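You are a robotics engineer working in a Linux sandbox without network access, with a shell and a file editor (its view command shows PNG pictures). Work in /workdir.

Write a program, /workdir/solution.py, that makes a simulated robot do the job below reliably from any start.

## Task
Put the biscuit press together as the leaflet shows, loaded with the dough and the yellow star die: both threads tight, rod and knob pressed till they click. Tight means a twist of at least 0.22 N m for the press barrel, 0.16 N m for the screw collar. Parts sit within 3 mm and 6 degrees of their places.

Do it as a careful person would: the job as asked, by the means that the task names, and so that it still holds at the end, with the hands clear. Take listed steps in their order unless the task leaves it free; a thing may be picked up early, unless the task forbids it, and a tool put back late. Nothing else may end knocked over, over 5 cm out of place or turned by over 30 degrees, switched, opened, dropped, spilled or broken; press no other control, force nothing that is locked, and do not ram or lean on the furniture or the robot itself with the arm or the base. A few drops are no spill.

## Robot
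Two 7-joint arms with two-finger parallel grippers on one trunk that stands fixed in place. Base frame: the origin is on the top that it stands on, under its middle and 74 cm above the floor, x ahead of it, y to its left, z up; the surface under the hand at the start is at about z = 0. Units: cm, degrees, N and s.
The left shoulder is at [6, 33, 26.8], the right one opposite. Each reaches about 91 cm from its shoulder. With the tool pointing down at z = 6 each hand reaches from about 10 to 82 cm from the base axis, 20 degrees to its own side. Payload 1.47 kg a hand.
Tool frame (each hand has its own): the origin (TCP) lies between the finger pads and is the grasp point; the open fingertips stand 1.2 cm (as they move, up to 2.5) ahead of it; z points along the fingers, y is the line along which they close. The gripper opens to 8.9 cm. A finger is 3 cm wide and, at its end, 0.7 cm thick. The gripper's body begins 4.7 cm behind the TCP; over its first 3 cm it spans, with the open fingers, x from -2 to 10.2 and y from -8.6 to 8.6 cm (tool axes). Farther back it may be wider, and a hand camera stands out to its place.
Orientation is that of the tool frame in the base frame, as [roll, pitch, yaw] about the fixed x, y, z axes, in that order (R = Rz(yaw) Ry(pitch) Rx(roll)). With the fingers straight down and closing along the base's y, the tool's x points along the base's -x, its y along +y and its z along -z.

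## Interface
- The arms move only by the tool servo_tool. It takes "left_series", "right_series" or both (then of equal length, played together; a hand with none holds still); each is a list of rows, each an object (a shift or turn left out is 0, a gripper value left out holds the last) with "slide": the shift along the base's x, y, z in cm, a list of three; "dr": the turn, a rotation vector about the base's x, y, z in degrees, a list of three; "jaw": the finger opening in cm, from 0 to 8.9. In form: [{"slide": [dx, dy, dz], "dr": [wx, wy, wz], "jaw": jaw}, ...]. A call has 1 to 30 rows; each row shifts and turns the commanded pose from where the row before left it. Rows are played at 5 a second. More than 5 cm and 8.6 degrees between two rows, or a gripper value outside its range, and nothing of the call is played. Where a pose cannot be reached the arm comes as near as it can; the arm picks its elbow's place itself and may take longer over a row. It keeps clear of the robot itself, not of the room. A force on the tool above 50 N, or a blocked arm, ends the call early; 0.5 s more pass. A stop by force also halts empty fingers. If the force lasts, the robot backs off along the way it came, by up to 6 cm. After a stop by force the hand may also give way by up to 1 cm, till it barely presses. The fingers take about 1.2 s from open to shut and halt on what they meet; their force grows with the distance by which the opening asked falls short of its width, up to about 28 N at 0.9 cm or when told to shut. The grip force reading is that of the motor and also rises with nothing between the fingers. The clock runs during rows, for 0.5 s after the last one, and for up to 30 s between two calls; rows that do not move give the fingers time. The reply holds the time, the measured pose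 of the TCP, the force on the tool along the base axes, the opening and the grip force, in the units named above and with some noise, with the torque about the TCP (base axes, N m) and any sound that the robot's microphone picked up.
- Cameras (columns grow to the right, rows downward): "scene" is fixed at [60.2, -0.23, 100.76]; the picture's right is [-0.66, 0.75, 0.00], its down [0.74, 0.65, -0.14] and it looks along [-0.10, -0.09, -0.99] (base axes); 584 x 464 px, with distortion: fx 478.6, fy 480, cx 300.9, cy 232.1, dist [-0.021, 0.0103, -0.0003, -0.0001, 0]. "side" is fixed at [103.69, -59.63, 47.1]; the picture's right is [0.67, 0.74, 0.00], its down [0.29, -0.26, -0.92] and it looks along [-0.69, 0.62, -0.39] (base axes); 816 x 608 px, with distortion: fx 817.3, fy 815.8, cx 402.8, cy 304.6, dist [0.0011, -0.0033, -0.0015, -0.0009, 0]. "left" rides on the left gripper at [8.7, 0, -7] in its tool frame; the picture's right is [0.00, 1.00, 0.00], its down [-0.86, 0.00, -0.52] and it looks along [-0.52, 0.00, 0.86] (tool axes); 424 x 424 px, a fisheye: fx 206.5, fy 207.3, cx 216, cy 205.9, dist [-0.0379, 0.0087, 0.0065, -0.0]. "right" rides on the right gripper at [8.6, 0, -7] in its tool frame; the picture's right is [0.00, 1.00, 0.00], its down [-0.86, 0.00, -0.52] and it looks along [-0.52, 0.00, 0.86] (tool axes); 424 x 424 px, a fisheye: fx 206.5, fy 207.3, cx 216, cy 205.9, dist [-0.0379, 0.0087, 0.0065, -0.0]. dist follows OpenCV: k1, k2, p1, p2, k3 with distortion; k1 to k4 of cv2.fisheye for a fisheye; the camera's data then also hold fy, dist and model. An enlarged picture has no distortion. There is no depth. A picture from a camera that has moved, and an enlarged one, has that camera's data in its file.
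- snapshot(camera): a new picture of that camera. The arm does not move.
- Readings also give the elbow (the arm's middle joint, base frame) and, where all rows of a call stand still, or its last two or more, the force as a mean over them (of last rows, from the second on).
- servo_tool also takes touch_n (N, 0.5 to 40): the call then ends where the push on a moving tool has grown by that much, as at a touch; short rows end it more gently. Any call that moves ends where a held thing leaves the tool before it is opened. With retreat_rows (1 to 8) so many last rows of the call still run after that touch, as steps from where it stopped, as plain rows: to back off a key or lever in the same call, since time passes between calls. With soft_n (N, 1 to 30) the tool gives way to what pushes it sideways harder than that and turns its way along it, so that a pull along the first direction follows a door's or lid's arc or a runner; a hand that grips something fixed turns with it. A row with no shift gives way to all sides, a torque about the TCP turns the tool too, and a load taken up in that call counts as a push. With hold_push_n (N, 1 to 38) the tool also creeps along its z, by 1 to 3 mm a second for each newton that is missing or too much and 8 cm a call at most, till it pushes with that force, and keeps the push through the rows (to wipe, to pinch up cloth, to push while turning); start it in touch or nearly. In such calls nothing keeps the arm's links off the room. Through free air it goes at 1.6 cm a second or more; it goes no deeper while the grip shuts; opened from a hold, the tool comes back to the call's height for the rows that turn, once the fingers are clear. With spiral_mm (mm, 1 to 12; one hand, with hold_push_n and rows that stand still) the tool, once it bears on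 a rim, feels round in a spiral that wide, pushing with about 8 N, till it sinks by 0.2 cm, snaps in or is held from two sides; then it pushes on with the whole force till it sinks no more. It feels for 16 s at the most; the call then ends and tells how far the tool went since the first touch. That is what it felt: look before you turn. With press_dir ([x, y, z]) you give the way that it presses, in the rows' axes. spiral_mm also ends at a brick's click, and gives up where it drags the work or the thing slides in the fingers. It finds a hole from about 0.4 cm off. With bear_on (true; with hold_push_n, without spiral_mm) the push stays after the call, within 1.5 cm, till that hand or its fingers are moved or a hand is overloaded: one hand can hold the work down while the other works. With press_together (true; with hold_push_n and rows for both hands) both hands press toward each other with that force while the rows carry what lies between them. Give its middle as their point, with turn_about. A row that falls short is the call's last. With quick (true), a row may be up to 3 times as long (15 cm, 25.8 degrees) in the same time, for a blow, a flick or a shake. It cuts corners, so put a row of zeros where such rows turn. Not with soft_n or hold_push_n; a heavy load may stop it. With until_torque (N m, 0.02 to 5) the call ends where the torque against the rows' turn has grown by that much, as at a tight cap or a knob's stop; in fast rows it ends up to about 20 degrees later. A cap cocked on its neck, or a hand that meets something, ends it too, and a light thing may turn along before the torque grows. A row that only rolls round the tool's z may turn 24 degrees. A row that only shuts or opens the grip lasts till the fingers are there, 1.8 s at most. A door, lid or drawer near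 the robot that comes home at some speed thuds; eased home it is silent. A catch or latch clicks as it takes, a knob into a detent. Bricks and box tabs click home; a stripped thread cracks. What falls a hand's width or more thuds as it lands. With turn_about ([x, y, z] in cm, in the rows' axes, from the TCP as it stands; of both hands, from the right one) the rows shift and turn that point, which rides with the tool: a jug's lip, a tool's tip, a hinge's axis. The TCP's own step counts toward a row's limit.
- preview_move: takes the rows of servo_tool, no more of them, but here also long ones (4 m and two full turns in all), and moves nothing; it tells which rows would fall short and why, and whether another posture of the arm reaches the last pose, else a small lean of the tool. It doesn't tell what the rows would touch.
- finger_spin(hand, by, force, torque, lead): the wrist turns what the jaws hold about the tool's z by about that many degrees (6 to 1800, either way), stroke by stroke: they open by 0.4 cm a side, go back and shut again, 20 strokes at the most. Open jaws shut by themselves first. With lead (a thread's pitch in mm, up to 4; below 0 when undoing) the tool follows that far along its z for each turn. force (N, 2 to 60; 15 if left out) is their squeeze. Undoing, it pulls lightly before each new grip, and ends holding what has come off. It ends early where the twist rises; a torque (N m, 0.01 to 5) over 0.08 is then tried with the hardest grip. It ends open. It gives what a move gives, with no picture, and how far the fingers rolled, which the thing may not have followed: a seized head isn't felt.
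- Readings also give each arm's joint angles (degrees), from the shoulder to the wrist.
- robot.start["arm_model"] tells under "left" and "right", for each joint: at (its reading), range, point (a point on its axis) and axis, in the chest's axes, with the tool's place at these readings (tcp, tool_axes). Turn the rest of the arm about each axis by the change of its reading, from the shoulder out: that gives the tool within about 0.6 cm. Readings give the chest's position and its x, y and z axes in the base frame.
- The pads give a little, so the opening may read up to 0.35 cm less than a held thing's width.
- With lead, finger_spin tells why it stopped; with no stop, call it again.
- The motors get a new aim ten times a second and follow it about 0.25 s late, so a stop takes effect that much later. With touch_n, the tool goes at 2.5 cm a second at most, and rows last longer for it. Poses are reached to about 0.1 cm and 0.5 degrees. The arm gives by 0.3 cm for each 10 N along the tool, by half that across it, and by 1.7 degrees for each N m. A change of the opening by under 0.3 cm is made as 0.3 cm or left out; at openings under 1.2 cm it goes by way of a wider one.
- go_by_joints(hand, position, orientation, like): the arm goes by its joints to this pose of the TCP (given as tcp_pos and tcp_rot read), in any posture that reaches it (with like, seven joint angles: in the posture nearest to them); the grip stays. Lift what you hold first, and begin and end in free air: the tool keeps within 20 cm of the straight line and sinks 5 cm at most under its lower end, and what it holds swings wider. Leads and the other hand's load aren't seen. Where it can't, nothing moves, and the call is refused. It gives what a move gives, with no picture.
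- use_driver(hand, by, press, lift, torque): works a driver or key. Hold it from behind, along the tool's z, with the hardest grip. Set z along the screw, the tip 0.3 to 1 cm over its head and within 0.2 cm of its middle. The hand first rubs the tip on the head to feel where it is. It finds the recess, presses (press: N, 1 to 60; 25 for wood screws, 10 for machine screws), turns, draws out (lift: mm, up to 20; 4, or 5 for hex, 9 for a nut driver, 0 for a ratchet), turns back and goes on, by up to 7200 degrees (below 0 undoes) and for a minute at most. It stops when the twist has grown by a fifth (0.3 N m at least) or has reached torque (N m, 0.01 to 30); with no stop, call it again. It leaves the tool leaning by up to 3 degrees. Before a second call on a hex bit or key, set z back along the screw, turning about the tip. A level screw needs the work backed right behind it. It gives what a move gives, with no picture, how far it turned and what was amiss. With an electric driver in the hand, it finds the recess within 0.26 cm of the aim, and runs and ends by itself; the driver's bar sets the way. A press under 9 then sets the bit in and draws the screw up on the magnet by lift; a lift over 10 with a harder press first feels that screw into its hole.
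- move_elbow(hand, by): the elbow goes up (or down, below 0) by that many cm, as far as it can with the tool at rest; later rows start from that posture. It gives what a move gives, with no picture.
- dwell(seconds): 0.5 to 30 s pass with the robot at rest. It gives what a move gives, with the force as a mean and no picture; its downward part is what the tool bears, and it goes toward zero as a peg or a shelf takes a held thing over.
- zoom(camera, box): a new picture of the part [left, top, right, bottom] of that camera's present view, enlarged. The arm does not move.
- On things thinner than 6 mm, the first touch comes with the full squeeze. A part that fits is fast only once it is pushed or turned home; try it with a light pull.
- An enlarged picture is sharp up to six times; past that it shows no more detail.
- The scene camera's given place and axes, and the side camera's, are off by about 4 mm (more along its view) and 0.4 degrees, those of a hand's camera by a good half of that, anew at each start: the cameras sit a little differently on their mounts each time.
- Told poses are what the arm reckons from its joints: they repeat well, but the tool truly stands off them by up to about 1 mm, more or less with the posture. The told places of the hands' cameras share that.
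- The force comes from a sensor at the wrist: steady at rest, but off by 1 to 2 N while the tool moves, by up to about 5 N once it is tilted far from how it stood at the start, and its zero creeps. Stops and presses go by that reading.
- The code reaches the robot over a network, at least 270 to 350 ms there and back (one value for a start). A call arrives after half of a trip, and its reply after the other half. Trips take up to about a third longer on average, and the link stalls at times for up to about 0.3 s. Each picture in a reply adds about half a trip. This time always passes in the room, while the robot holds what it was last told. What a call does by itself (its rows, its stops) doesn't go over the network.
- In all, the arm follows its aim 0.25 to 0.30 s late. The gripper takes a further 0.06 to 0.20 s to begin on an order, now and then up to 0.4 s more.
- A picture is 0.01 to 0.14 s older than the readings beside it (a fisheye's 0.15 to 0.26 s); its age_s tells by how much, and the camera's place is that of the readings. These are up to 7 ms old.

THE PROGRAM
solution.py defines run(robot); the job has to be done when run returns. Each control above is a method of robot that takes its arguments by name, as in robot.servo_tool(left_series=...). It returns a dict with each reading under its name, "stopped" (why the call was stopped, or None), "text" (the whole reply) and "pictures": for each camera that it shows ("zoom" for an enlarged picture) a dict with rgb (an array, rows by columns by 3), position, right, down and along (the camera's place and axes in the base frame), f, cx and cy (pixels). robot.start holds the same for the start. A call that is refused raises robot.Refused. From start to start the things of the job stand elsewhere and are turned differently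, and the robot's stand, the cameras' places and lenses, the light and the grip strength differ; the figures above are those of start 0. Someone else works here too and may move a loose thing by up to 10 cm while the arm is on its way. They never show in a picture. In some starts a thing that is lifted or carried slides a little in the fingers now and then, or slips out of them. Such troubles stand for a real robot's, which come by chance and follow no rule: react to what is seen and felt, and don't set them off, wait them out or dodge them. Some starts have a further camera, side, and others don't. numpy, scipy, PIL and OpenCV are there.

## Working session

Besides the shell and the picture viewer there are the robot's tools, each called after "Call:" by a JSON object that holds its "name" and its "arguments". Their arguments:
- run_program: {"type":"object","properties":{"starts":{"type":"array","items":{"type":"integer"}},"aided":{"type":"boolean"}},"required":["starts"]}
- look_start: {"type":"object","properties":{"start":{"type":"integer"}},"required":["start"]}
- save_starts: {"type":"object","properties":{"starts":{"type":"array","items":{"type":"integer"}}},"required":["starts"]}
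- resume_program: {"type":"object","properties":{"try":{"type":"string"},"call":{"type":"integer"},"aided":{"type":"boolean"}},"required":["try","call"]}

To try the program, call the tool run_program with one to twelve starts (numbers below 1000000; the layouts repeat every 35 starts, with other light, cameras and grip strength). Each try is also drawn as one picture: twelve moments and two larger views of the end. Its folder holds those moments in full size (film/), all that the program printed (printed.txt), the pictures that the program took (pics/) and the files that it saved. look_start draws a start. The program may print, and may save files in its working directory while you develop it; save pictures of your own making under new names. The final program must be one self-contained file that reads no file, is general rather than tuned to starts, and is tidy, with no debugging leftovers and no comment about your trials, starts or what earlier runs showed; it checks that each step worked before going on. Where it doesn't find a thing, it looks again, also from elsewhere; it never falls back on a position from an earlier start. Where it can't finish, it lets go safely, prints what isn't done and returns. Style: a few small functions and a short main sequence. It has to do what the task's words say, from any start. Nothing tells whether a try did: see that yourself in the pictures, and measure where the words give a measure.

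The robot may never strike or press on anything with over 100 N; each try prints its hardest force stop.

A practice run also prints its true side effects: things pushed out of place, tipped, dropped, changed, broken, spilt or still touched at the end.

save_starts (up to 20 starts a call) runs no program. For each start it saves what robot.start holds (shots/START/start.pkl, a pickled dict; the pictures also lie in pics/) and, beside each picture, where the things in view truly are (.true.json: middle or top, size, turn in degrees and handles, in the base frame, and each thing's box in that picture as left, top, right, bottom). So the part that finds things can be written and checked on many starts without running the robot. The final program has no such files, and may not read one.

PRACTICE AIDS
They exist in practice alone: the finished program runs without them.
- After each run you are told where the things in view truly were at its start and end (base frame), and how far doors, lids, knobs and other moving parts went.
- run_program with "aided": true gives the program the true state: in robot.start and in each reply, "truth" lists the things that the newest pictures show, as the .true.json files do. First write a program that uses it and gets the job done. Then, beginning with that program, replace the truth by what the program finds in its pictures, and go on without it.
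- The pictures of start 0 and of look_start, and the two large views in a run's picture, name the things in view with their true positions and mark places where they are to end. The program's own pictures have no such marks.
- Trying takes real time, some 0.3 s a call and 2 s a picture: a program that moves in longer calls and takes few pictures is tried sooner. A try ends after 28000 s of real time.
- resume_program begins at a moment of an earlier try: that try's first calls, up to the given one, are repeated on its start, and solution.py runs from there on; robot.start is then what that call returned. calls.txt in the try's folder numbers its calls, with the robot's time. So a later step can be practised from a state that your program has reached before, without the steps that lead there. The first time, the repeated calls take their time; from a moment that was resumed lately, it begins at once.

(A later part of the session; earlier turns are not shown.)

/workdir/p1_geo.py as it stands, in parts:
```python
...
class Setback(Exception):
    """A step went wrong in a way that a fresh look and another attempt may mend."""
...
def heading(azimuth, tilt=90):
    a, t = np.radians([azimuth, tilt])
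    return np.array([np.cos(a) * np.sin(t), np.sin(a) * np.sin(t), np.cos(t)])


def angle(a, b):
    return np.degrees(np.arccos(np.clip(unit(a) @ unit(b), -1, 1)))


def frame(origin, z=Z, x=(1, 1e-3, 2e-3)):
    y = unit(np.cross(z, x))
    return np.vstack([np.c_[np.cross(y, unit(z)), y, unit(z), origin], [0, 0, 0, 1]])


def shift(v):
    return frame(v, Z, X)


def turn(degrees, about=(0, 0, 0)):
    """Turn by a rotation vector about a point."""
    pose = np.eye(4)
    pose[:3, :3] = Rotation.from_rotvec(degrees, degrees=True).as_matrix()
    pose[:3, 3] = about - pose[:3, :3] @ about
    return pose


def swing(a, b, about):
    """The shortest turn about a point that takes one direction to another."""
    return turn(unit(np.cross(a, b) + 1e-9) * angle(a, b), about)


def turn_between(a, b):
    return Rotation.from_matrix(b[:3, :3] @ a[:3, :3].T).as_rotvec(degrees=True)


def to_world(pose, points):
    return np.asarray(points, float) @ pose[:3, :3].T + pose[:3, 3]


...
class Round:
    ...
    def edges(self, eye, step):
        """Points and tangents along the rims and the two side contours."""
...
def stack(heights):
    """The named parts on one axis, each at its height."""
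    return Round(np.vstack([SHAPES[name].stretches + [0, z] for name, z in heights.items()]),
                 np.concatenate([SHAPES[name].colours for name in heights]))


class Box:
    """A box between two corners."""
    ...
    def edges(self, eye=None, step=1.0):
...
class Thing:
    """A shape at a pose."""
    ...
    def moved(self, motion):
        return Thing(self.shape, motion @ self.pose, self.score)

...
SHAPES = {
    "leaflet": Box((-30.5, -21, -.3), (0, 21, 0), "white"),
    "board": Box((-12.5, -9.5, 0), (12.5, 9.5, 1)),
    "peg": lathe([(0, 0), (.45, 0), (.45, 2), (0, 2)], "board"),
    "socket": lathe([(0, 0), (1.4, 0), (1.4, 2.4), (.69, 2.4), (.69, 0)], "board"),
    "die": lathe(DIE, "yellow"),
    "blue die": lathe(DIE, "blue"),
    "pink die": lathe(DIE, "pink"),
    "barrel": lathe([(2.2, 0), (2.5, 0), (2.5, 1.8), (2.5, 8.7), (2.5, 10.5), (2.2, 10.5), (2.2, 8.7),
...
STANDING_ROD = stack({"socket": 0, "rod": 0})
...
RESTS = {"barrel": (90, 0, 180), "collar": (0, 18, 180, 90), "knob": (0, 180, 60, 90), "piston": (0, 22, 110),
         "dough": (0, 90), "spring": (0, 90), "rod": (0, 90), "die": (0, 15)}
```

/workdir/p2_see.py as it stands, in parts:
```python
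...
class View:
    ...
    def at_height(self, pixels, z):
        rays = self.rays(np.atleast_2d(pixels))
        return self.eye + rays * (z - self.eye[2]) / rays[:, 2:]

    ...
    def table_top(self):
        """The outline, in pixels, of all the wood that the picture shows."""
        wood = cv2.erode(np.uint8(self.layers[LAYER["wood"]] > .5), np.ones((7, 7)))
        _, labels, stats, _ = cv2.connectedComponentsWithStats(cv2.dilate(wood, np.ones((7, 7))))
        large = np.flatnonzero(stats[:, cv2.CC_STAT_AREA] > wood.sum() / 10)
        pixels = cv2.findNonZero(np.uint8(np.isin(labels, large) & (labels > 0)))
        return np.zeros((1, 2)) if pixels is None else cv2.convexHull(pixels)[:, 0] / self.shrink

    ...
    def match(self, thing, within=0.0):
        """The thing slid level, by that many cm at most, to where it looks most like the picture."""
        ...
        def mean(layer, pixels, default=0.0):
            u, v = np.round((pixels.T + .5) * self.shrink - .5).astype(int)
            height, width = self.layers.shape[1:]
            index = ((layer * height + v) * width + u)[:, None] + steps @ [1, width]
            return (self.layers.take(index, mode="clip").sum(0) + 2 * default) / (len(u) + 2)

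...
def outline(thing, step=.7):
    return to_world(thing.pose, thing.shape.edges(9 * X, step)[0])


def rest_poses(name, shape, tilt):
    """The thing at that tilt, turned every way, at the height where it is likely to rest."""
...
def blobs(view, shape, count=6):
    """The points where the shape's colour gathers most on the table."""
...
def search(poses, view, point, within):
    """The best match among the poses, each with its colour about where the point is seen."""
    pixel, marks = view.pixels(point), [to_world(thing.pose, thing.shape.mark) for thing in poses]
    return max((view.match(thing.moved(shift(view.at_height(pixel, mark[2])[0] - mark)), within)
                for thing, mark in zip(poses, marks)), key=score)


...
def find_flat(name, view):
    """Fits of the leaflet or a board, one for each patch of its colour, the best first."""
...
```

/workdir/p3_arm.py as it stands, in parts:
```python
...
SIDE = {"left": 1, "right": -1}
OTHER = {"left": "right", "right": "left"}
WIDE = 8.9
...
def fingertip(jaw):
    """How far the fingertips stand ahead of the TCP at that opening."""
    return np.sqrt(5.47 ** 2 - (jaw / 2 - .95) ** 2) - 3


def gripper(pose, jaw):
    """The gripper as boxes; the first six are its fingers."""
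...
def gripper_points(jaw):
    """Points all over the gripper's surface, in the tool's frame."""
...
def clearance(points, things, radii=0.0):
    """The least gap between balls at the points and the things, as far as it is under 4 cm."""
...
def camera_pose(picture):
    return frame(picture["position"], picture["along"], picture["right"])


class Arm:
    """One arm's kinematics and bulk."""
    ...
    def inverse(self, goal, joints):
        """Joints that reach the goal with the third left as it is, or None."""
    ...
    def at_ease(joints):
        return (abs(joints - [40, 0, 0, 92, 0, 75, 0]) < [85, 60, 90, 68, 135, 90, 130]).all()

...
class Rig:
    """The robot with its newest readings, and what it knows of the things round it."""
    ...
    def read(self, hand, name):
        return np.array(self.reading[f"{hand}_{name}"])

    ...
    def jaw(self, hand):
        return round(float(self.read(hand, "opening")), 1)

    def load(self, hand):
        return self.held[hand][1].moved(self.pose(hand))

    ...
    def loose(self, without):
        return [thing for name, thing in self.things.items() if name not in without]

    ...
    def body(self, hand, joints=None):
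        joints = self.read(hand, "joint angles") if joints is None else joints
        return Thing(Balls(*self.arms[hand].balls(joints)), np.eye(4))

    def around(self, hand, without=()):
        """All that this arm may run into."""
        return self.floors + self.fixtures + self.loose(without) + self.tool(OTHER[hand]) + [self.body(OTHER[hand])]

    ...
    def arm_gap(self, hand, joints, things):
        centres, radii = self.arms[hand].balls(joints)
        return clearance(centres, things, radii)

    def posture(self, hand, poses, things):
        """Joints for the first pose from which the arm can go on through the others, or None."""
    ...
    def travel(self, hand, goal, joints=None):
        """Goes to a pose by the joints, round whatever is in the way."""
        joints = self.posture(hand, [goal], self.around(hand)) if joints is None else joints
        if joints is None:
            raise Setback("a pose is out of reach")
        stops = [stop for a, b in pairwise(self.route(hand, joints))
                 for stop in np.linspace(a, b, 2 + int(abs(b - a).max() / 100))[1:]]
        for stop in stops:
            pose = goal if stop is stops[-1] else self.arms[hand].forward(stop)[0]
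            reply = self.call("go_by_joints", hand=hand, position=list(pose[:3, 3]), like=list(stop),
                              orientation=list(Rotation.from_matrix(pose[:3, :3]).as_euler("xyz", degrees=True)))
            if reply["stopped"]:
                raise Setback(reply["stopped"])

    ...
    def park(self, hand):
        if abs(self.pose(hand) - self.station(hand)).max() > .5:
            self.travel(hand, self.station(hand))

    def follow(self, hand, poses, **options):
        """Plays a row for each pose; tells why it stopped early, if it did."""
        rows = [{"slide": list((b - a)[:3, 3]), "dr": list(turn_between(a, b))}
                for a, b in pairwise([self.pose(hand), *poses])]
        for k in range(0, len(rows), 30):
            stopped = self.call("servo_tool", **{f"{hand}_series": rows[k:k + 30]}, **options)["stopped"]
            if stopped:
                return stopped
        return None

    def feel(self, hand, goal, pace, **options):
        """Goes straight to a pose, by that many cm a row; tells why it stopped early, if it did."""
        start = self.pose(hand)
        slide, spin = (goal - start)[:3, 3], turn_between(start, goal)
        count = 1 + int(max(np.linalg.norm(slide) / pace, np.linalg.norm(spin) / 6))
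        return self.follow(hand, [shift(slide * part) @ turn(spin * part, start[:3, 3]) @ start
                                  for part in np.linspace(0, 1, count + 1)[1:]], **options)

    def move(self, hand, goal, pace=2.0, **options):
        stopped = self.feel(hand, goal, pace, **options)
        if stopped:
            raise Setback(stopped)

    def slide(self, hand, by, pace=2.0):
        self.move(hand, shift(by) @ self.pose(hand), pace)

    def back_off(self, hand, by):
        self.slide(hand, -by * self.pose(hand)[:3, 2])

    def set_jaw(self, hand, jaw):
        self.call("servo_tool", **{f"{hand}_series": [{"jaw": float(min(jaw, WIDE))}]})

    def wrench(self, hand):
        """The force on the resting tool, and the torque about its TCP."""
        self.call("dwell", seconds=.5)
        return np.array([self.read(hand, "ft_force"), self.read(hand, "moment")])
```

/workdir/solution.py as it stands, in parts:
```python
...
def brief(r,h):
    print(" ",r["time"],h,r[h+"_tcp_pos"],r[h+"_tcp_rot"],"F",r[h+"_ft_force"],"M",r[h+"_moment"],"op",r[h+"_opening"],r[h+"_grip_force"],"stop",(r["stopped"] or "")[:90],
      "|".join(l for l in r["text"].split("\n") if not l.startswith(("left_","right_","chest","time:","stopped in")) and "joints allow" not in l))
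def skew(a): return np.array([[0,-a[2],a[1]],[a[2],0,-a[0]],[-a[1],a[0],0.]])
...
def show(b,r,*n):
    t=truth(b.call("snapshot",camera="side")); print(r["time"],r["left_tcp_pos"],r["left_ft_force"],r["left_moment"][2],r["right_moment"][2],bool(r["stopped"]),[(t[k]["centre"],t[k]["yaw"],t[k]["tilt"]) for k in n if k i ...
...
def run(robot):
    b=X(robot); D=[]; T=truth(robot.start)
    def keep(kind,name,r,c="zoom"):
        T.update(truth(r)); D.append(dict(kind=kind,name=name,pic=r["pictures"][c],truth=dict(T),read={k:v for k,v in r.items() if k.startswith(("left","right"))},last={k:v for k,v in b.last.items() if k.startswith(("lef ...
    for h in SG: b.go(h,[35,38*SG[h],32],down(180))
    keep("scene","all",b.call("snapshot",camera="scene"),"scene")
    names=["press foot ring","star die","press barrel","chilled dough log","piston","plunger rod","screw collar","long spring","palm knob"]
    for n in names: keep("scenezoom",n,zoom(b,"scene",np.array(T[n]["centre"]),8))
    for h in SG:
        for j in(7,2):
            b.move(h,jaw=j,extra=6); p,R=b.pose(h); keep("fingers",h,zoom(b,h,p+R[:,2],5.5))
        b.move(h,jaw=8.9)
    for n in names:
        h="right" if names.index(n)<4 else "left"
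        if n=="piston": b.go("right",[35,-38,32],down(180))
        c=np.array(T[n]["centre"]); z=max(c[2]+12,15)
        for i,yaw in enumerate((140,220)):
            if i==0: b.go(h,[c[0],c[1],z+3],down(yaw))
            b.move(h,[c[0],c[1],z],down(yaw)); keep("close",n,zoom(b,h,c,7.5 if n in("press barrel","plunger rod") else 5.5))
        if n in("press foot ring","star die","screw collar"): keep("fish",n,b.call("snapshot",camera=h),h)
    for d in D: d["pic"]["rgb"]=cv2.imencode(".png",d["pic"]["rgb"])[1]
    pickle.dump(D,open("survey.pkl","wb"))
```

```bash
cd /workdir && cat > p4_job.py <<'E'


# ---------------------------------------------------------------- finding things

SURE = {"spring": .62, "rod": .6, "dough": .65}     # the least match that tells a thing from others
MIDDLE = np.array([42.0, 0, 0])


def map_room(rig, view):
    """Finds what stays put: the leaflet on its stand, the boards with their fittings, and the wall."""
    leaflet, boards = find_flat("leaflet", view)[:1], find_flat("board", view)[:2]
    if len(leaflet + boards) < 3 or min(map(score, leaflet + boards)) < .45:
        raise Setback("the leaflet and the two boards were not all found")
    board = max(boards, key=lambda thing: thing.foot[1]).pose
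    rig.wall = max(rig.wall, view.at_height(view.table_top(), 0)[:, 1].max())
    rig.floors += [Thing(Box((-12.8, -9.8, -1), (12.8, 9.8, 1)), thing.pose) for thing in boards]
    rig.fixtures = [*leaflet, Thing(Box((-20, -21, 0), (-5, 21, 1)), leaflet[0].pose @ turn(-60.5 * Y)),
                    Thing(Box((-50, rig.wall, 0), (90, 99, 150)), np.eye(4)),
                    Thing(SHAPES["peg"], board @ shift([-8, -4, 1])), Thing(SHAPES["socket"], board @ shift([-8, 5, 1]))]
    rig.things["rod"] = Thing(STANDING_ROD, rig.fixtures[-1].pose)


def settle(rig, name, thing, eye):
    """The thing moved along the line of sight till it rests on the table, a board or a die's pedestal."""
    points = outline(thing, .3)
    lowest = points[:, 2].min()
    under = points[points[:, 2] < lowest + .3].mean(0) * [1, 1, 0] + Z / 2
    level = 0 if clearance(under[None], rig.floors) > -.3 else 2 if "die" in name and lowest > 1.4 else 1
    sight = thing.middle - eye
    return thing.moved(shift(sight / sight[2] * (level - lowest)))


def mark(thing):
    return to_world(thing.pose, thing.shape.mark)


def find(rig, name, shape, camera, view):
    """Looks closely at the thing's last place and at each patch of its colour; gives the thing or None."""
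    others, found = rig.loose([name]), []
    places = [mark(rig.things[name])] if name in rig.things else []
    patches = [point for point in blobs(view, shape) if clearance(point[None], others) > 0]
    poses = [pose for tilt in RESTS.get(name, (0,))[:2] for pose in rest_poses(name, shape, tilt)]
    rough = sorted((search(poses, view, point, 2.5) for point in patches), key=score, reverse=True)
    for point in places + [mark(thing) for thing in rough[:3] if thing.score > .35]:
        close = rig.look(camera, point, 2 * shape.reach + 2, [name])
        found.append(settle(rig, name, recognise(name, shape, [close], point), close.eye))
        if found[-1].score > SURE.get(name, .76) + .05:
            break
    return max((thing for thing in found if thing.score > SURE.get(name, .76)), key=score, default=None)


def find_from_elsewhere(rig, name, shape):
    """Goes over the table with the hands' cameras."""
    for hand in SIDE:
        for x, y in ((42, 34), (56, 34), (56, 12), (42, 12)):
            point = np.array([x, SIDE[hand] * y, 0])
            rig.travel(hand, frame([x, np.clip(point[1], -50, rig.wall - 15), 32], -Z, X))
            thing = find(rig, name, shape, hand, rig.look(hand, point, 17, [name]))
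            if thing:
                return thing
        rig.park(hand)
    raise Setback(f"the {name} was not found")


def true_up(rig):
    """Learns how far the scene camera is off, from where the hands' cameras see the press."""
    press = rig.things["press"]
    seen = [fit(press, [rig.look(hand, outline(press), 4, ["press"])], (2, 2, .01, .01, .01, .01), 2.5) for hand in SIDE]
    offsets = [thing.foot - press.foot for thing in seen if thing.score > .6]
    rig.drift = np.mean(offsets or [np.zeros(3)], axis=0)
    rig.things = {name: thing.moved(shift(rig.drift)) for name, thing in rig.things.items()}
    rig.floors, rig.fixtures = ([thing.moved(shift(rig.drift)) for thing in group] for group in (rig.floors, rig.fixtures))


def survey(rig, *needed):
    """Brings the map of the table up to date, and makes sure of the things that are needed next."""
    for hand in SIDE:
        rig.park(hand)
    first = not rig.fixtures
    view = rig.look("scene", MIDDLE, 100, list(rig.things))
    if first:
        map_room(rig, view)
        view.screens = view.screens + rig.fixtures[:1]
    taken = [*rig.built, *(name for name, _ in rig.held.values())]
    shapes = {"press": stack(rig.built)} | {name: SHAPES[name] for name in [*PARTS, "blue die", "pink die"] if name not in taken}
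    for name, shape in shapes.items():
        known = rig.things.get(name)
        if name in needed or known is None or view.match(known, .8).score < .55:
            thing = find(rig, name, shape, "scene", view)
            if thing or name in needed:
                rig.things[name] = thing or find_from_elsewhere(rig, name, shape)
    if first:
        rig.fixtures += [Thing(SHAPES["peg"], shift(thing.foot - 2 * Z)) for name, thing in rig.things.items() if "die" in name]
        true_up(rig)


# ---------------------------------------------------------------- taking a part

# width, tip: what the fingers close on at the part's top, and how high on it their tips then stand.
# girth, low: the same for the middle of a grip that leaves the top free for the other hand.
# meets, drop, seat: the height of its foot as it first meets the press, as it is let go, and as it then sits.
Part = namedtuple("Part", "width tip girth low meets drop seat")
PARTS = {
    "die": Part(5.0, .32, 5.0, .35, 3.4, 3.08, 1.4),
    "barrel": Part(5.0, 8.5, 5.0, 4.0, 3.4, 2.85, 2.85),
    "dough": Part(4.1, 4.6, 4.1, 1.5, 12.6, 8.0, 2.1),
    "piston": Part(2.0, 2.4, 4.3, .6, 12.6, 10.2, 8.3),
    "rod": Part(1.0, 3.9, 1.0, 1.5, 11.9, 10.35, 10.35),
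    "collar": Part(5.8, .8, 5.8, .9, 19.45, 13.5, 11.95),
    "spring": Part(1.9, 3.5, 1.9, 1.2, 20.85, 13.7, 13.7),
    "knob": Part(4.0, 1.4, 2.1, .6, 20.85, 19.55, 19.55),
}
EITHER_WAY_UP = ("die", "dough", "spring")
SLACK = 2.6                                     # how much wider than a part the fingers come at it
Grip = namedtuple("Grip", "cost thing pose width overlap")
chance = np.random.default_rng(0)               # so that a second attempt need not repeat the first


def grip_pose(thing, height, azimuth, lean, depth, width):
    """The tool with its tips that far past a point on the axis; it leans to its camera's side."""
    return (frame(thing.foot, thing.axis, Z + .01 * X) @ turn(azimuth * Z) @ shift(height * Z) @ turn(lean * Y)
            @ frame((fingertip(width) - depth) * Z, -Z, X))


def backed(pose, by):
    return pose @ shift(-by * Z)


def top_grips(name, thing):
    part = PARTS[name]
    return [Grip(0, thing, grip_pose(thing, part.tip, azimuth, 0, 0, part.width), part.width,
                 SHAPES[name].height - part.tip) for azimuth in range(0, 360, 15)]


def low_grips(name, thing):
    part = PARTS[name]
    return [Grip(5 - depth + abs(lean) / 100, thing, grip_pose(thing, part.low, azimuth, lean, depth, part.girth),
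                 part.girth, depth + SHAPES[name].radius)
            for azimuth, lean, depth in product(range(0, 360, 15), (90, -90, 110, -110, 130, -130, 180), (1.1, .7, .4))]


def room(rig, pose, width, things):
    """How much room the gripper has as it comes in open and then shuts."""
    wide = gripper_points(min(width + SLACK, WIDE))
    points = to_world(pose, np.vstack([gripper_points(width), wide, wide[::3] - 3 * Z, wide[::3] - 7 * Z]))
    return min(clearance(points, things), 6 * clearance(points, rig.floors), 1.5)


def easiest(rig, hands, grips, without, stand_off):
    """The best of the grips that a hand can reach, with that hand and its joints at the stand-off."""
    things, options = rig.fixtures + rig.loose(without), []
    for grip in grips:
        gap = room(rig, grip.pose, grip.width, things)
        for hand in hands if gap > .1 else ():
            effort = (np.linalg.norm(turn_between(rig.pose(hand), grip.pose)) / 200
                      + abs(grip.pose[1, 3] - 20 * SIDE[hand]) / 60 + chance.uniform(0, .05))
            options.append((grip.cost + effort + 1 / (gap + .1), hand, grip))
    for _, hand, grip in sorted(options, key=lambda option: option[0])[:80]:
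        joints = rig.posture(hand, [backed(grip.pose, grip.overlap + stand_off), grip.pose], rig.around(hand, without))
        if joints is not None:
            return hand, grip, joints
    raise Setback("there is no room for a grip")


def grips_on_table(name, thing):
    ways = [thing] + [thing.moved(turn(180 * thing.pose[:3, 0], thing.middle))] * (name in EITHER_WAY_UP)
    grips = [grip for way in ways for grip in top_grips(name, way) + low_grips(name, way)]
    return [grip._replace(cost=grip.cost + angle(grip.pose[:3, 2], -Z) / 60) for grip in grips if grip.pose[2, 2] < -.7]


def in_jaws(rig, hand, thing):
    """The thing in the tool's frame, as the shut fingers centre it."""
    thing = thing.moved(np.linalg.inv(rig.pose(hand)))
    return thing.moved(shift(-thing.middle[1] * Y) @ swing(thing.axis, thing.axis * [1, 0, 1], thing.middle))


def close_on(rig, hand, name, grip):
    rig.move(hand, grip.pose, .4, touch_n=6)
    rig.set_jaw(hand, grip.width - .6 if name == "dough" else 0)
    if not grip.width - .8 < rig.jaw(hand) < grip.width + .4:
        raise Setback(f"the fingers missed the {name}")
    rig.held[hand] = name, in_jaws(rig, hand, Thing(SHAPES[name], grip.thing.pose))


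def pick_up(rig, name):
    """Takes a part from the table, looking at it twice on the way in."""
    hands, views = list(SIDE), []
    for stand_off in (13, 4, 3):
        hand, grip, joints = easiest(rig, hands, grips_on_table(name, rig.things[name]), [name], stand_off)
        hands = [hand]
        if abs(rig.jaw(hand) - min(grip.width + SLACK, WIDE)) > .4:
            rig.set_jaw(hand, grip.width + SLACK)
        rig.travel(hand, backed(grip.pose, grip.overlap + stand_off), joints)
        if len(views) < 2:
            views.append(rig.look(hand, outline(grip.thing), 2.5, [name]))
            thing = recognise(name, SHAPES[name], views, mark(grip.thing))
            if thing.score < SURE.get(name, .76) - .12:
                raise Setback(f"the {name} is no longer where it was")
            rig.things[name] = settle(rig, name, thing, views[-1].eye)
    close_on(rig, hand, name, grip)
    del rig.things[name]
    rig.slide(hand, 9 * Z, 1.0)


def meeting(rig, giver, grip):
    """Where the giver can hold its part out for that grip of the other hand: the motion there, and joints."""
    taker, given = OTHER[giver], rig.pose(giver)
    towards, away = -given[:3, 2], -grip.pose[:3, 2]
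    now = frame(grip.thing.middle, towards - away, towards + away + .01 * given[:3, 0])
    things = rig.floors + rig.fixtures + rig.loose(())
    for z, roll, x, yaw in product((24, 30, 36), (0, 30, -30, 90, -90, 180), (48, 55), (0, 20, -20)):
        motion = frame([x, 0, z], heading(90 * SIDE[giver] + yaw), Z) @ turn(roll * Z) @ np.linalg.inv(now)
        poses = {giver: [motion @ given, backed(motion @ given, 9)],
                 taker: [backed(motion @ grip.pose, grip.overlap + 10), motion @ grip.pose]}
        if all(clearance(to_world(pose, gripper_points(WIDE)), things) > 3 for way in poses.values() for pose in way):
            joints = {hand: rig.posture(hand, way, things) for hand, way in poses.items()}
            if all(found is not None for found in joints.values()):
                return motion, joints
    return None


def hand_over(rig, giver, name):
    """Passes a part that lay on its side or on its head to the other hand, which takes it by the top."""
    taker, fingers = OTHER[giver], gripper(rig.pose(giver), rig.jaw(giver))
    grips = [grip._replace(cost=-min(clearance(to_world(grip.pose, gripper_points(grip.width)), fingers), .2) * 20
                           - abs(grip.pose[:3, 1] @ rig.pose(giver)[:3, 1]) + grip.pose[:3, 0] @ rig.pose(giver)[:3, 2] * -.1)
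             for grip in top_grips(name, rig.load(giver))]
    for grip in sorted(grips, key=lambda grip: grip.cost)[:3]:
        plan = meeting(rig, giver, grip)
        if plan:
            break
    else:
        raise Setback("the hands cannot meet")
    motion, joints = plan
    rig.travel(giver, motion @ rig.pose(giver), joints[giver])
    rig.set_jaw(taker, grip.width + SLACK)
    rig.travel(taker, backed(motion @ grip.pose, grip.overlap + 10), joints[taker])
    views = []
    for stand_off in (3.5, 2.5):
        thing = rig.load(giver)
        views.append(rig.look(taker, outline(thing), 2))
        thing = fit(thing, views, (.7, .7, .7, 8, 8, 8), 1.5)
        if thing.score < .45:
            raise Setback(f"the {name} is not seen in the fingers")
        rig.held[giver] = name, in_jaws(rig, giver, thing)
        thing = rig.load(giver)
        pose = frame(thing.foot + thing.axis * (PARTS[name].tip + fingertip(grip.width)), -thing.axis,
                     (motion @ grip.pose)[:3, 0])
        rig.move(taker, backed(pose, grip.overlap + stand_off))
    close_on(rig, taker, name, grip._replace(thing=thing, pose=pose))
    del rig.held[giver]
    rig.set_jaw(giver, rig.jaw(giver) + SLACK)
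    rig.back_off(giver, 9)
    rig.park(giver)


def fetch(rig, name):
    """Gets the part into a hand, held by its top; tells which hand that is."""
    if not rig.held:
        pick_up(rig, name)
    (hand, (_, thing)), = rig.held.items()
    if angle(thing.axis, -Z) < 45:
        return hand
    hand_over(rig, hand, name)
    return OTHER[hand]


# ---------------------------------------------------------------- putting a part in

def watch(rig, hand, point):
    """Brings a hand's camera to where it sees the point from the side; tells from which azimuth."""
    things = rig.around(hand)
    for distance, rise, azimuth in product((32, 27), (30, 42), np.array([90, 70, 110, 50]) * SIDE[hand]):
        pose = frame(0 * Z, -heading(azimuth, 68 - rise), heading(azimuth))
        pose = shift(point + distance * heading(azimuth, 90 - rise) - (pose @ rig.mounts[hand])[:3, 3]) @ pose
        joints = rig.posture(hand, [pose], things)
        if joints is not None and rig.gap(hand, joints, things) > 3:
            rig.set_jaw(hand, WIDE)
            rig.travel(hand, pose, joints)
            return azimuth
    raise Setback("there is no place from which to watch the press")


def two_views(rig, hand, things):
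    """From the working hand, which is trusted only sideways, and from the watching one."""
    points = np.vstack([outline(thing) for thing in things])
    return [rig.look(hand, points, 1.5, ["press"], (.03, 1)), rig.look(OTHER[hand], points, 2, ["press"])]


def over_press(rig, hand, azimuth=None):
    """The tool's pose that holds its part upright, a little over the press."""
    press, thing, pose = rig.things["press"], rig.load(hand), rig.pose(hand)
    if azimuth is not None:
        upright = frame(0 * Z, -Z, heading(azimuth)) @ np.linalg.inv(pose)
        thing, pose = thing.moved(upright), upright @ pose
    lean = swing(thing.axis, Z, thing.foot) if angle(thing.axis, Z) > 2 else np.eye(4)
    return shift(press.foot + (press.shape.height + 2) * Z - thing.foot) @ lean @ pose


def line_up(rig, hand, name):
    """Holds the part over the press, and moves it till both cameras see the two in line."""
    watcher, press = OTHER[hand], rig.things["press"]
    azimuth = watch(rig, watcher, to_world(press.pose, press.shape.height * Z))
    for swivel in (-55, -70, -40, 55, -125):
        pose = over_press(rig, hand, azimuth + swivel * SIDE[watcher])
        way = [pose, shift(Z * (PARTS[name].drop - press.shape.height - 2)) @ pose]
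        joints = rig.posture(hand, way, rig.around(hand))
        if joints is not None:
            break
    rig.travel(hand, pose, joints)
    for _ in range(5):
        press, thing = rig.things["press"], rig.load(hand)
        views = two_views(rig, hand, [press, thing])
        press = fit(press, views, (2, 2, 1, .5, .5, .5), 2.0)
        thing = fit(thing, views, (1, 1, 1, 5, 5, 5), 1.2)
        if min(press.score, thing.score) < .5:
            raise Setback(f"the {name} is not seen over the press")
        mouth = to_world(press.pose, PARTS[name].meets * Z)
        sag = Z * (mouth[2] - PARTS[name].meets)
        rig.things["press"] = Thing(press.shape, shift(mouth * [1, 1, 0]))
        rig.held[hand] = name, thing.moved(np.linalg.inv(rig.pose(hand)) @ shift(-sag))
        rig.move(hand, over_press(rig, hand), 1.0)
        if np.linalg.norm((mouth - thing.foot)[:2]) < .15 and angle(thing.axis, Z) < 2.5:
            return
    raise Setback(f"the {name} did not come into line")


def click_home(rig, hand, depth):
    """Presses down in short steps till a click is heard."""
    rest = rig.read(hand, "ft_force")[2]
    for _ in range(int(depth / .2)):
        rig.slide(hand, -.2 * Z)
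        if "snap" in str(rig.reading.get("heard")):
            return True
        if rig.read(hand, "ft_force")[2] > 42:
            break
    return False


def put_in(rig, hand, name):
    part = PARTS[name]
    line_up(rig, hand, name)
    above = rig.pose(hand)
    rig.feel(hand, shift(Z * (part.drop - .3 - rig.load(hand).foot[2])) @ above, .15, touch_n=4)
    if rig.load(hand).foot[2] > max(part.meets - .5, part.drop + .5):
        raise Setback(f"the {name} caught on the way in")
    if name in ("rod", "knob") and not click_home(rig, hand, 3):
        raise Setback(f"the {name} did not click")
    rig.slide(hand, .1 * Z)
    rig.set_jaw(hand, part.width + 2)
    del rig.held[hand]
    rig.built[name] = part.seat
    rig.things["press"] = Thing(stack(rig.built), rig.things["press"].pose)
    rig.move(hand, above)
    views = two_views(rig, hand, [rig.things["press"]])
    fit(rig.things["press"], views, (1, 1, 1, .5, .5, .5), 1.0)


# ---------------------------------------------------------------- screwing

# home: the part's height when tight; torque: what it is tightened to, in N m.
# held: height, lean, depth and width of the grip that holds the press; turned: of the grip on the part.
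Thread = namedtuple("Thread", "home torque held turned")
THREADS = {"barrel": Thread(2.1, .3, (3.1, -69, .75, 5.8), (10.5, 0, 1.6, 5.0)),
           "collar": Thread(11.2, .23, (6.7, -78, 1.0, 5.0), (.9, 35, 1.0, 5.8))}
PITCH = .3


def steady(rig, thread):
    """Takes hold of the press from the side; tells with which hand."""
    hands, (height, lean, depth, width) = list(SIDE), thread.held
    for stand_off in (9, 2.5):
        press = rig.things["press"]
        grips = [Grip(0, press, grip_pose(press, height, azimuth, lean, depth, width), width, 4) for azimuth in range(0, 360, 10)]
        hand, grip, joints = easiest(rig, hands, grips, ["press"], stand_off)
        hands = [hand]
        rig.set_jaw(hand, WIDE)
        rig.travel(hand, backed(grip.pose, grip.overlap + stand_off), joints)
        view = rig.look(hand, outline(press), 2.5, ["press"])
        press = fit(press, [view], (2, 2, .01, .01, .01, .01), 2.0)
        if press.score < .55:
            raise Setback("the press is no longer where it was")
        rig.things["press"] = press
    pose = shift(press.foot - grip.thing.foot) @ grip.pose
    rig.move(hand, backed(pose, 5))
    rig.move(hand, pose, .4, touch_n=6)
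    rig.set_jaw(hand, 0)
    if abs(rig.jaw(hand) - width) > .4:
        raise Setback("the fingers missed the press")
    sideways = rig.pose(hand)[:3, 1]
    rig.things["press"] = press.moved(shift(sideways * (sideways @ (rig.pose(hand)[:3, 3] - press.foot)) * [1, 1, 0]))
    return hand


def widest_swing(rig, hand, pose_at, width):
    """The longest clockwise run of azimuths through which the hand can turn the part, and joints to begin with."""
    things, arm, best = rig.around(hand, ["press"]), rig.arms[hand], ([], None)
    free = {azimuth for azimuth in range(0, 360, 10)
            if clearance(to_world(pose_at(azimuth), gripper_points(width + 1.6)), things) > 1}
    for first in sorted(free):
        joints = begin = rig.posture(hand, [backed(pose_at(first), 12), pose_at(first)], things)
        run = []
        while joints is not None and len(run) < 13 and (first - 10 * len(run)) % 360 in free:
            joints = arm.inverse(pose_at(first - 10 * len(run)), joints)
            if joints is None or not Arm.at_ease(joints) or rig.arm_gap(hand, joints, things) < 2:
                break
            run.append(first - 10 * len(run))
        if len(run) > len(best[0]):
            best = run, begin
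    if len(best[0]) < 4:
        raise Setback("there is no room to turn the part")
    return best[0][0], best[0][-1], best[1]


def twist(rig, hand, rest):
    """The torque about the press's axis that the hand bears, beyond what it bore at rest."""
    force, torque = rig.wrench(hand) - rest
    return abs(torque[2] + np.cross(rig.pose(hand)[:3, 3] - rig.things["press"].foot, force)[2] / 100)


def tighten(rig, name):
    """One hand holds the press while the other screws the part down, stroke by stroke."""
    thread = THREADS[name]
    height, lean, depth, width = thread.turned
    holder = steady(rig, thread)
    hand, tight = OTHER[holder], 0

    def pose_at(azimuth):
        return grip_pose(rig.things["press"], rig.built[name] + height, azimuth, lean, depth, width)

    first, last, joints = widest_swing(rig, hand, pose_at, width)
    rig.set_jaw(hand, width + 1.6)
    rig.travel(hand, backed(pose_at(first), 12), joints)
    rig.move(hand, pose_at(first), .5, touch_n=6)
    for _ in range(1500 // (first - last)):
        rest, own = rig.wrench(holder), np.array(rig.read(hand, "ft_force"))
        rig.set_jaw(hand, 0)
        if abs(rig.jaw(hand) - width) > .4:
            raise Setback(f"the fingers missed the {name}")
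        now, torque = first, 0
        while now > last + 3 and torque < thread.torque:
            before = rig.pose(hand)
            rig.follow(hand, [pose_at(a) for a in np.arange(now, last - 1, -3)[1:]], until_torque=thread.torque)
            turned = -turn_between(before, rig.pose(hand))[2]
            now -= max(turned, 1)
            rig.built[name] = max(thread.home, rig.built[name] - PITCH * turned / 360)
            torque = twist(rig, holder, rest)
        tight = tight + 1 if torque >= thread.torque else 0
        rig.set_jaw(hand, width + 1.6)
        if tight == 2:
            break
        rig.follow(hand, [pose_at(a) for a in np.linspace(now, first, 2 + int((first - now) / 8))[1:]])
    else:
        raise Setback(f"the {name} did not come tight")
    rig.back_off(hand, 12)
    rig.park(hand)
    rig.set_jaw(holder, WIDE)
    rig.back_off(holder, 9)
    rig.built[name] = thread.home
    rig.things["press"] = Thing(stack(rig.built), rig.things["press"].pose)


# ---------------------------------------------------------------- the job

def free_hands(rig):
    """Lets go of all but a part that is still held, and draws both hands back."""
    for hand in SIDE:
        if hand not in rig.held:
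            rig.set_jaw(hand, rig.jaw(hand) + 2)
    for hand in SIDE:
        if rig.gap(hand, rig.read(hand, "joint angles"), rig.around(hand)) < 3:
            rig.feel(hand, backed(rig.pose(hand), 10), 1.0)


def do_step(rig, name):
    if name not in rig.built:
        survey(rig, "press", name)
        put_in(rig, fetch(rig, name), name)
    if name in THREADS:
        survey(rig, "press")
        tighten(rig, name)


def persist(rig, name):
    for _ in range(6):
        try:
            do_step(rig, name)
            return True
        except Setback as setback:
            print(f"{name}: {setback}")
            free_hands(rig)
    return False


def run(robot):
    rig = Rig(robot)
    left = list(PARTS)
    while left and persist(rig, left[0]):
        left.pop(0)
    for hand in SIDE:
        rig.park(hand)
    print(f"Not done: {', '.join(left)}." if left else "The press is together.")
E
cat > dbg.py <<'E'


# ================= development aids (not part of the final program)
import time as _time, traceback as _tb, pickle as _pk
np.set_printoptions(precision=2, suppress=True, linewidth=220)
_LOG = open("log.txt", "w"); _N = [0, 0]; _TRUTH = {}; _RIG = []
_NAME = {"press foot ring": "ring", "star die": "die", "press barrel": "barrel", "chilled dough log": "dough", "piston": "piston",
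         "plunger rod": "rod", "screw collar": "collar", "long spring": "spring", "palm knob": "knob"}
def log(*a):
    print(f"[{_N[0]}]", *a, file=_LOG, flush=True)
def _shape_name(sh):
    if sh is STANDING_ROD: return "rod"
    return next((n for n, s in SHAPES.items() if s is sh), "press")
_call = Rig.call
def call(self, control, **k):
    _N[0] += 1
    if not _RIG: _RIG.append(self)
    try: r = _call(self, control, **k)
    except Setback as e:
        log("REFUSED", control, e, {a: np.round(b, 1) for a, b in k.items() if a in ("position", "like")}); raise
    for t in r.get("truth", []):
        if t["name"] in _NAME: _TRUTH[_NAME[t["name"]]] = t
    if control in ("servo_tool", "go_by_joints"):
        h = k.get("hand") or ("left" if "left_series" in k else "right")
        rows = k.get(h + "_series", [])
        what = f"jaw {rows[0]['jaw']:.1f}" if rows and "jaw" in rows[0] else f"{len(rows)} rows" if rows else "joints"
        log(f"t{r['time']:.0f}", h[0].upper(), what, self.read(h, "tcp_pos"), "F", self.read(h, "ft_force"), "Mz", r[h + "_moment"][2], "op", r[h + "_opening"], r[h + "_grip_force"],
            "q", np.round(self.read(h, "joint angles")).astype(int), "HEARD " + str(r["heard"]) if r.get("heard") else "", "STOP " + r["stopped"][:110] if r["stopped"] else "",
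            "|".join(l[:120] for l in r["text"].split("\n") if not l.startswith(("left_", "right_", "chest", "time:", "stopped in", "heard")) and "joints allow" not in l))
    return r
Rig.call = call
_look = Rig.look
def look(self, camera, *a, **k):
    v = _look(self, camera, *a, **k); v.tag = f"{_N[0]:03d}_{camera}"; v.drawn = []
    return v
Rig.look = look
def _draw(v, t):
    v.drawn.append(t)
    im = v.rgb.clip(0, 255).astype(np.uint8)[:, :, ::-1].copy()
    for t, c in zip(v.drawn[-2:], [(0, 255, 0), (255, 255, 0)]):
        for u in v.edges(t, t.shape.reach / 12)[1]: cv2.circle(im, (int(u[0] * 16), int(u[1] * 16)), 10, c, -1, cv2.LINE_AA, 4)
    cv2.imwrite(f"o{v.tag}.jpg", im)
def _tell(kind, t, views):
    n = _shape_name(t.shape); tr = _TRUTH.get("ring" if n == "press" else n); d = ""
    if tr: d = f"err {(to_world(t.pose, 1.7 * Z) if n == 'press' else t.middle) - tr['centre']} true tilt {tr.get('tilt', 0)}"
    log("  ", kind, n, f"sc {t.score:.2f} foot", t.foot, f"tilt {angle(t.axis, Z):.1f}", d, [v.tag for v in views])
    for v in views: _draw(v, t)
_fit, _rec, _depth = fit, recognise, [0]
def fit(thing, views, *a, **k):
    t = _fit(thing, views, *a, **k)
    if not _depth[0] and isinstance(t.shape, Round): _tell("fit", t, views)
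    return t
def recognise(name, shape, views, *a, **k):
    _depth[0] += 1
    try: t = _rec(name, shape, views, *a, **k)
    finally: _depth[0] -= 1
    _tell("rec", t, views)
    return t
def _wrap(n, show=False):
    f = globals()[n]
    def g(*a, **k):
        log(">", n, [x for x in a if isinstance(x, str)]) if not show else None
        t0 = _time.process_time()
        try: r = f(*a, **k)
        except Setback as e:
            if not getattr(e, "told", 0): log("SETBACK in", n, e); e.told = 1
            raise
        if show: log("  ", n, "->", show(r), f"{_time.process_time() - t0:.1f}s")
        return r
    globals()[n] = g
for _n in ("do_step", "survey", "pick_up", "hand_over", "line_up", "put_in", "tighten", "steady", "free_hands", "find_from_elsewhere", "click_home"): _wrap(_n)
_wrap("twist", lambda r: f"{r:.3f}")
_wrap("widest_swing", lambda r: r[:2])
_wrap("easiest", lambda r: (r[0], "z", r[1].pose[:3, 2], "x", r[1].pose[:3, 0], np.round(r[2])))
_run = run
def run(robot):
    for t in robot.start.get("truth", []):
        if t["name"] in _NAME: _TRUTH[_NAME[t["name"]]] = t
    try: _run(robot)
    except Exception:
        log(_tb.format_exc()); print(_tb.format_exc()[-600:])
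    log("cpu", _time.process_time())
E
cat > mk.sh <<'E'
#!/bin/sh
# mk.sh [dev]: builds solution.py
cat p1_geo.py p2_see.py p3_arm.py p4_job.py > solution.py
[ "$1" = dev ] && cat dbg.py >> solution.py
python3 -m py_compile solution.py
E
sh mk.sh dev
```

```text
(no output)
```

Call:
{"name": "run_program", "arguments": {"starts": [5], "aided": true}}

```text
start 5: the program ran to its end; ended at 200 s after 132 calls; force stops 0; side effects: none; picture: runs/013_start5/film.png
truly, at the start (base frame, cm): press foot ring middle [46.7, -4.3, 1.7], turned 65.0 degrees; star die middle [50.4, -27.8, 2.4], turned 95.0 degrees; chilled dough log middle [40.1, -26.2, 4.1], turned 73.0 degrees; piston middle [55.1, 9.5, 2.8], turned 9.0 degrees; long spring middle [35.0, 12.5, 3.8], turned 76.0 degrees; press barrel middle [42.7, -35.1, 3.5], turned 84.0 degrees; plunger rod middle [37.7, 20.8, 6.3], turned 95.0 degrees; screw collar middle [43.7, 18.3, 2.3], turned -30.0 degrees; palm knob middle [45.9, 27.7, 1.6], turned 166.0 degrees; plunger board middle [46.0, 16.5, 1.7], turned 95.0 degrees; biscuit press leaflet middle [19.4, 0.0, 13.3], turned 93.0 degrees; flower die middle [53.9, -21.5, 2.4], turned 95.0 degrees; die board middle [45.9, -28.3, 1.0], turned 95.0 degrees; heart die middle [54.9, -33.5, 2.4], turned 95.0 degrees
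truly, at the end (base frame, cm): press foot ring middle [46.7, -4.3, 1.7], turned 65.0 degrees; star die middle [46.7, -4.3, 1.8], turned 42.0 degrees; chilled dough log middle [40.1, -26.2, 4.1], turned 73.0 degrees; piston middle [55.1, 9.5, 2.8], turned 9.0 degrees; long spring middle [35.0, 12.5, 3.8], turned 76.0 degrees; press barrel middle [46.7, -4.3, 8.1], turned 89.0 degrees; plunger rod middle [37.7, 20.8, 6.3], turned 95.0 degrees; screw collar middle [43.7, 18.3, 2.3], turned -30.0 degrees; palm knob middle [45.9, 27.7, 1.6], turned 166.0 degrees; die board middle [45.9, -28.3, 1.0], turned 95.0 degrees; heart die middle [54.9, -33.5, 2.4], turned 95.0 degrees; flower die middle [53.9, -21.5, 2.4], turned 95.0 degrees; plunger board middle [46.0, 16.5, 1.7], turned 95.0 degrees
barrel: there is no room for a grip
barrel: there is no room for a grip
barrel: there is no room for a grip
barrel: there is no room for a grip
barrel: there is no room for a grip
barrel: there is no room for a grip
Not done: barrel, dough, piston, rod, collar, spring, knob.
```

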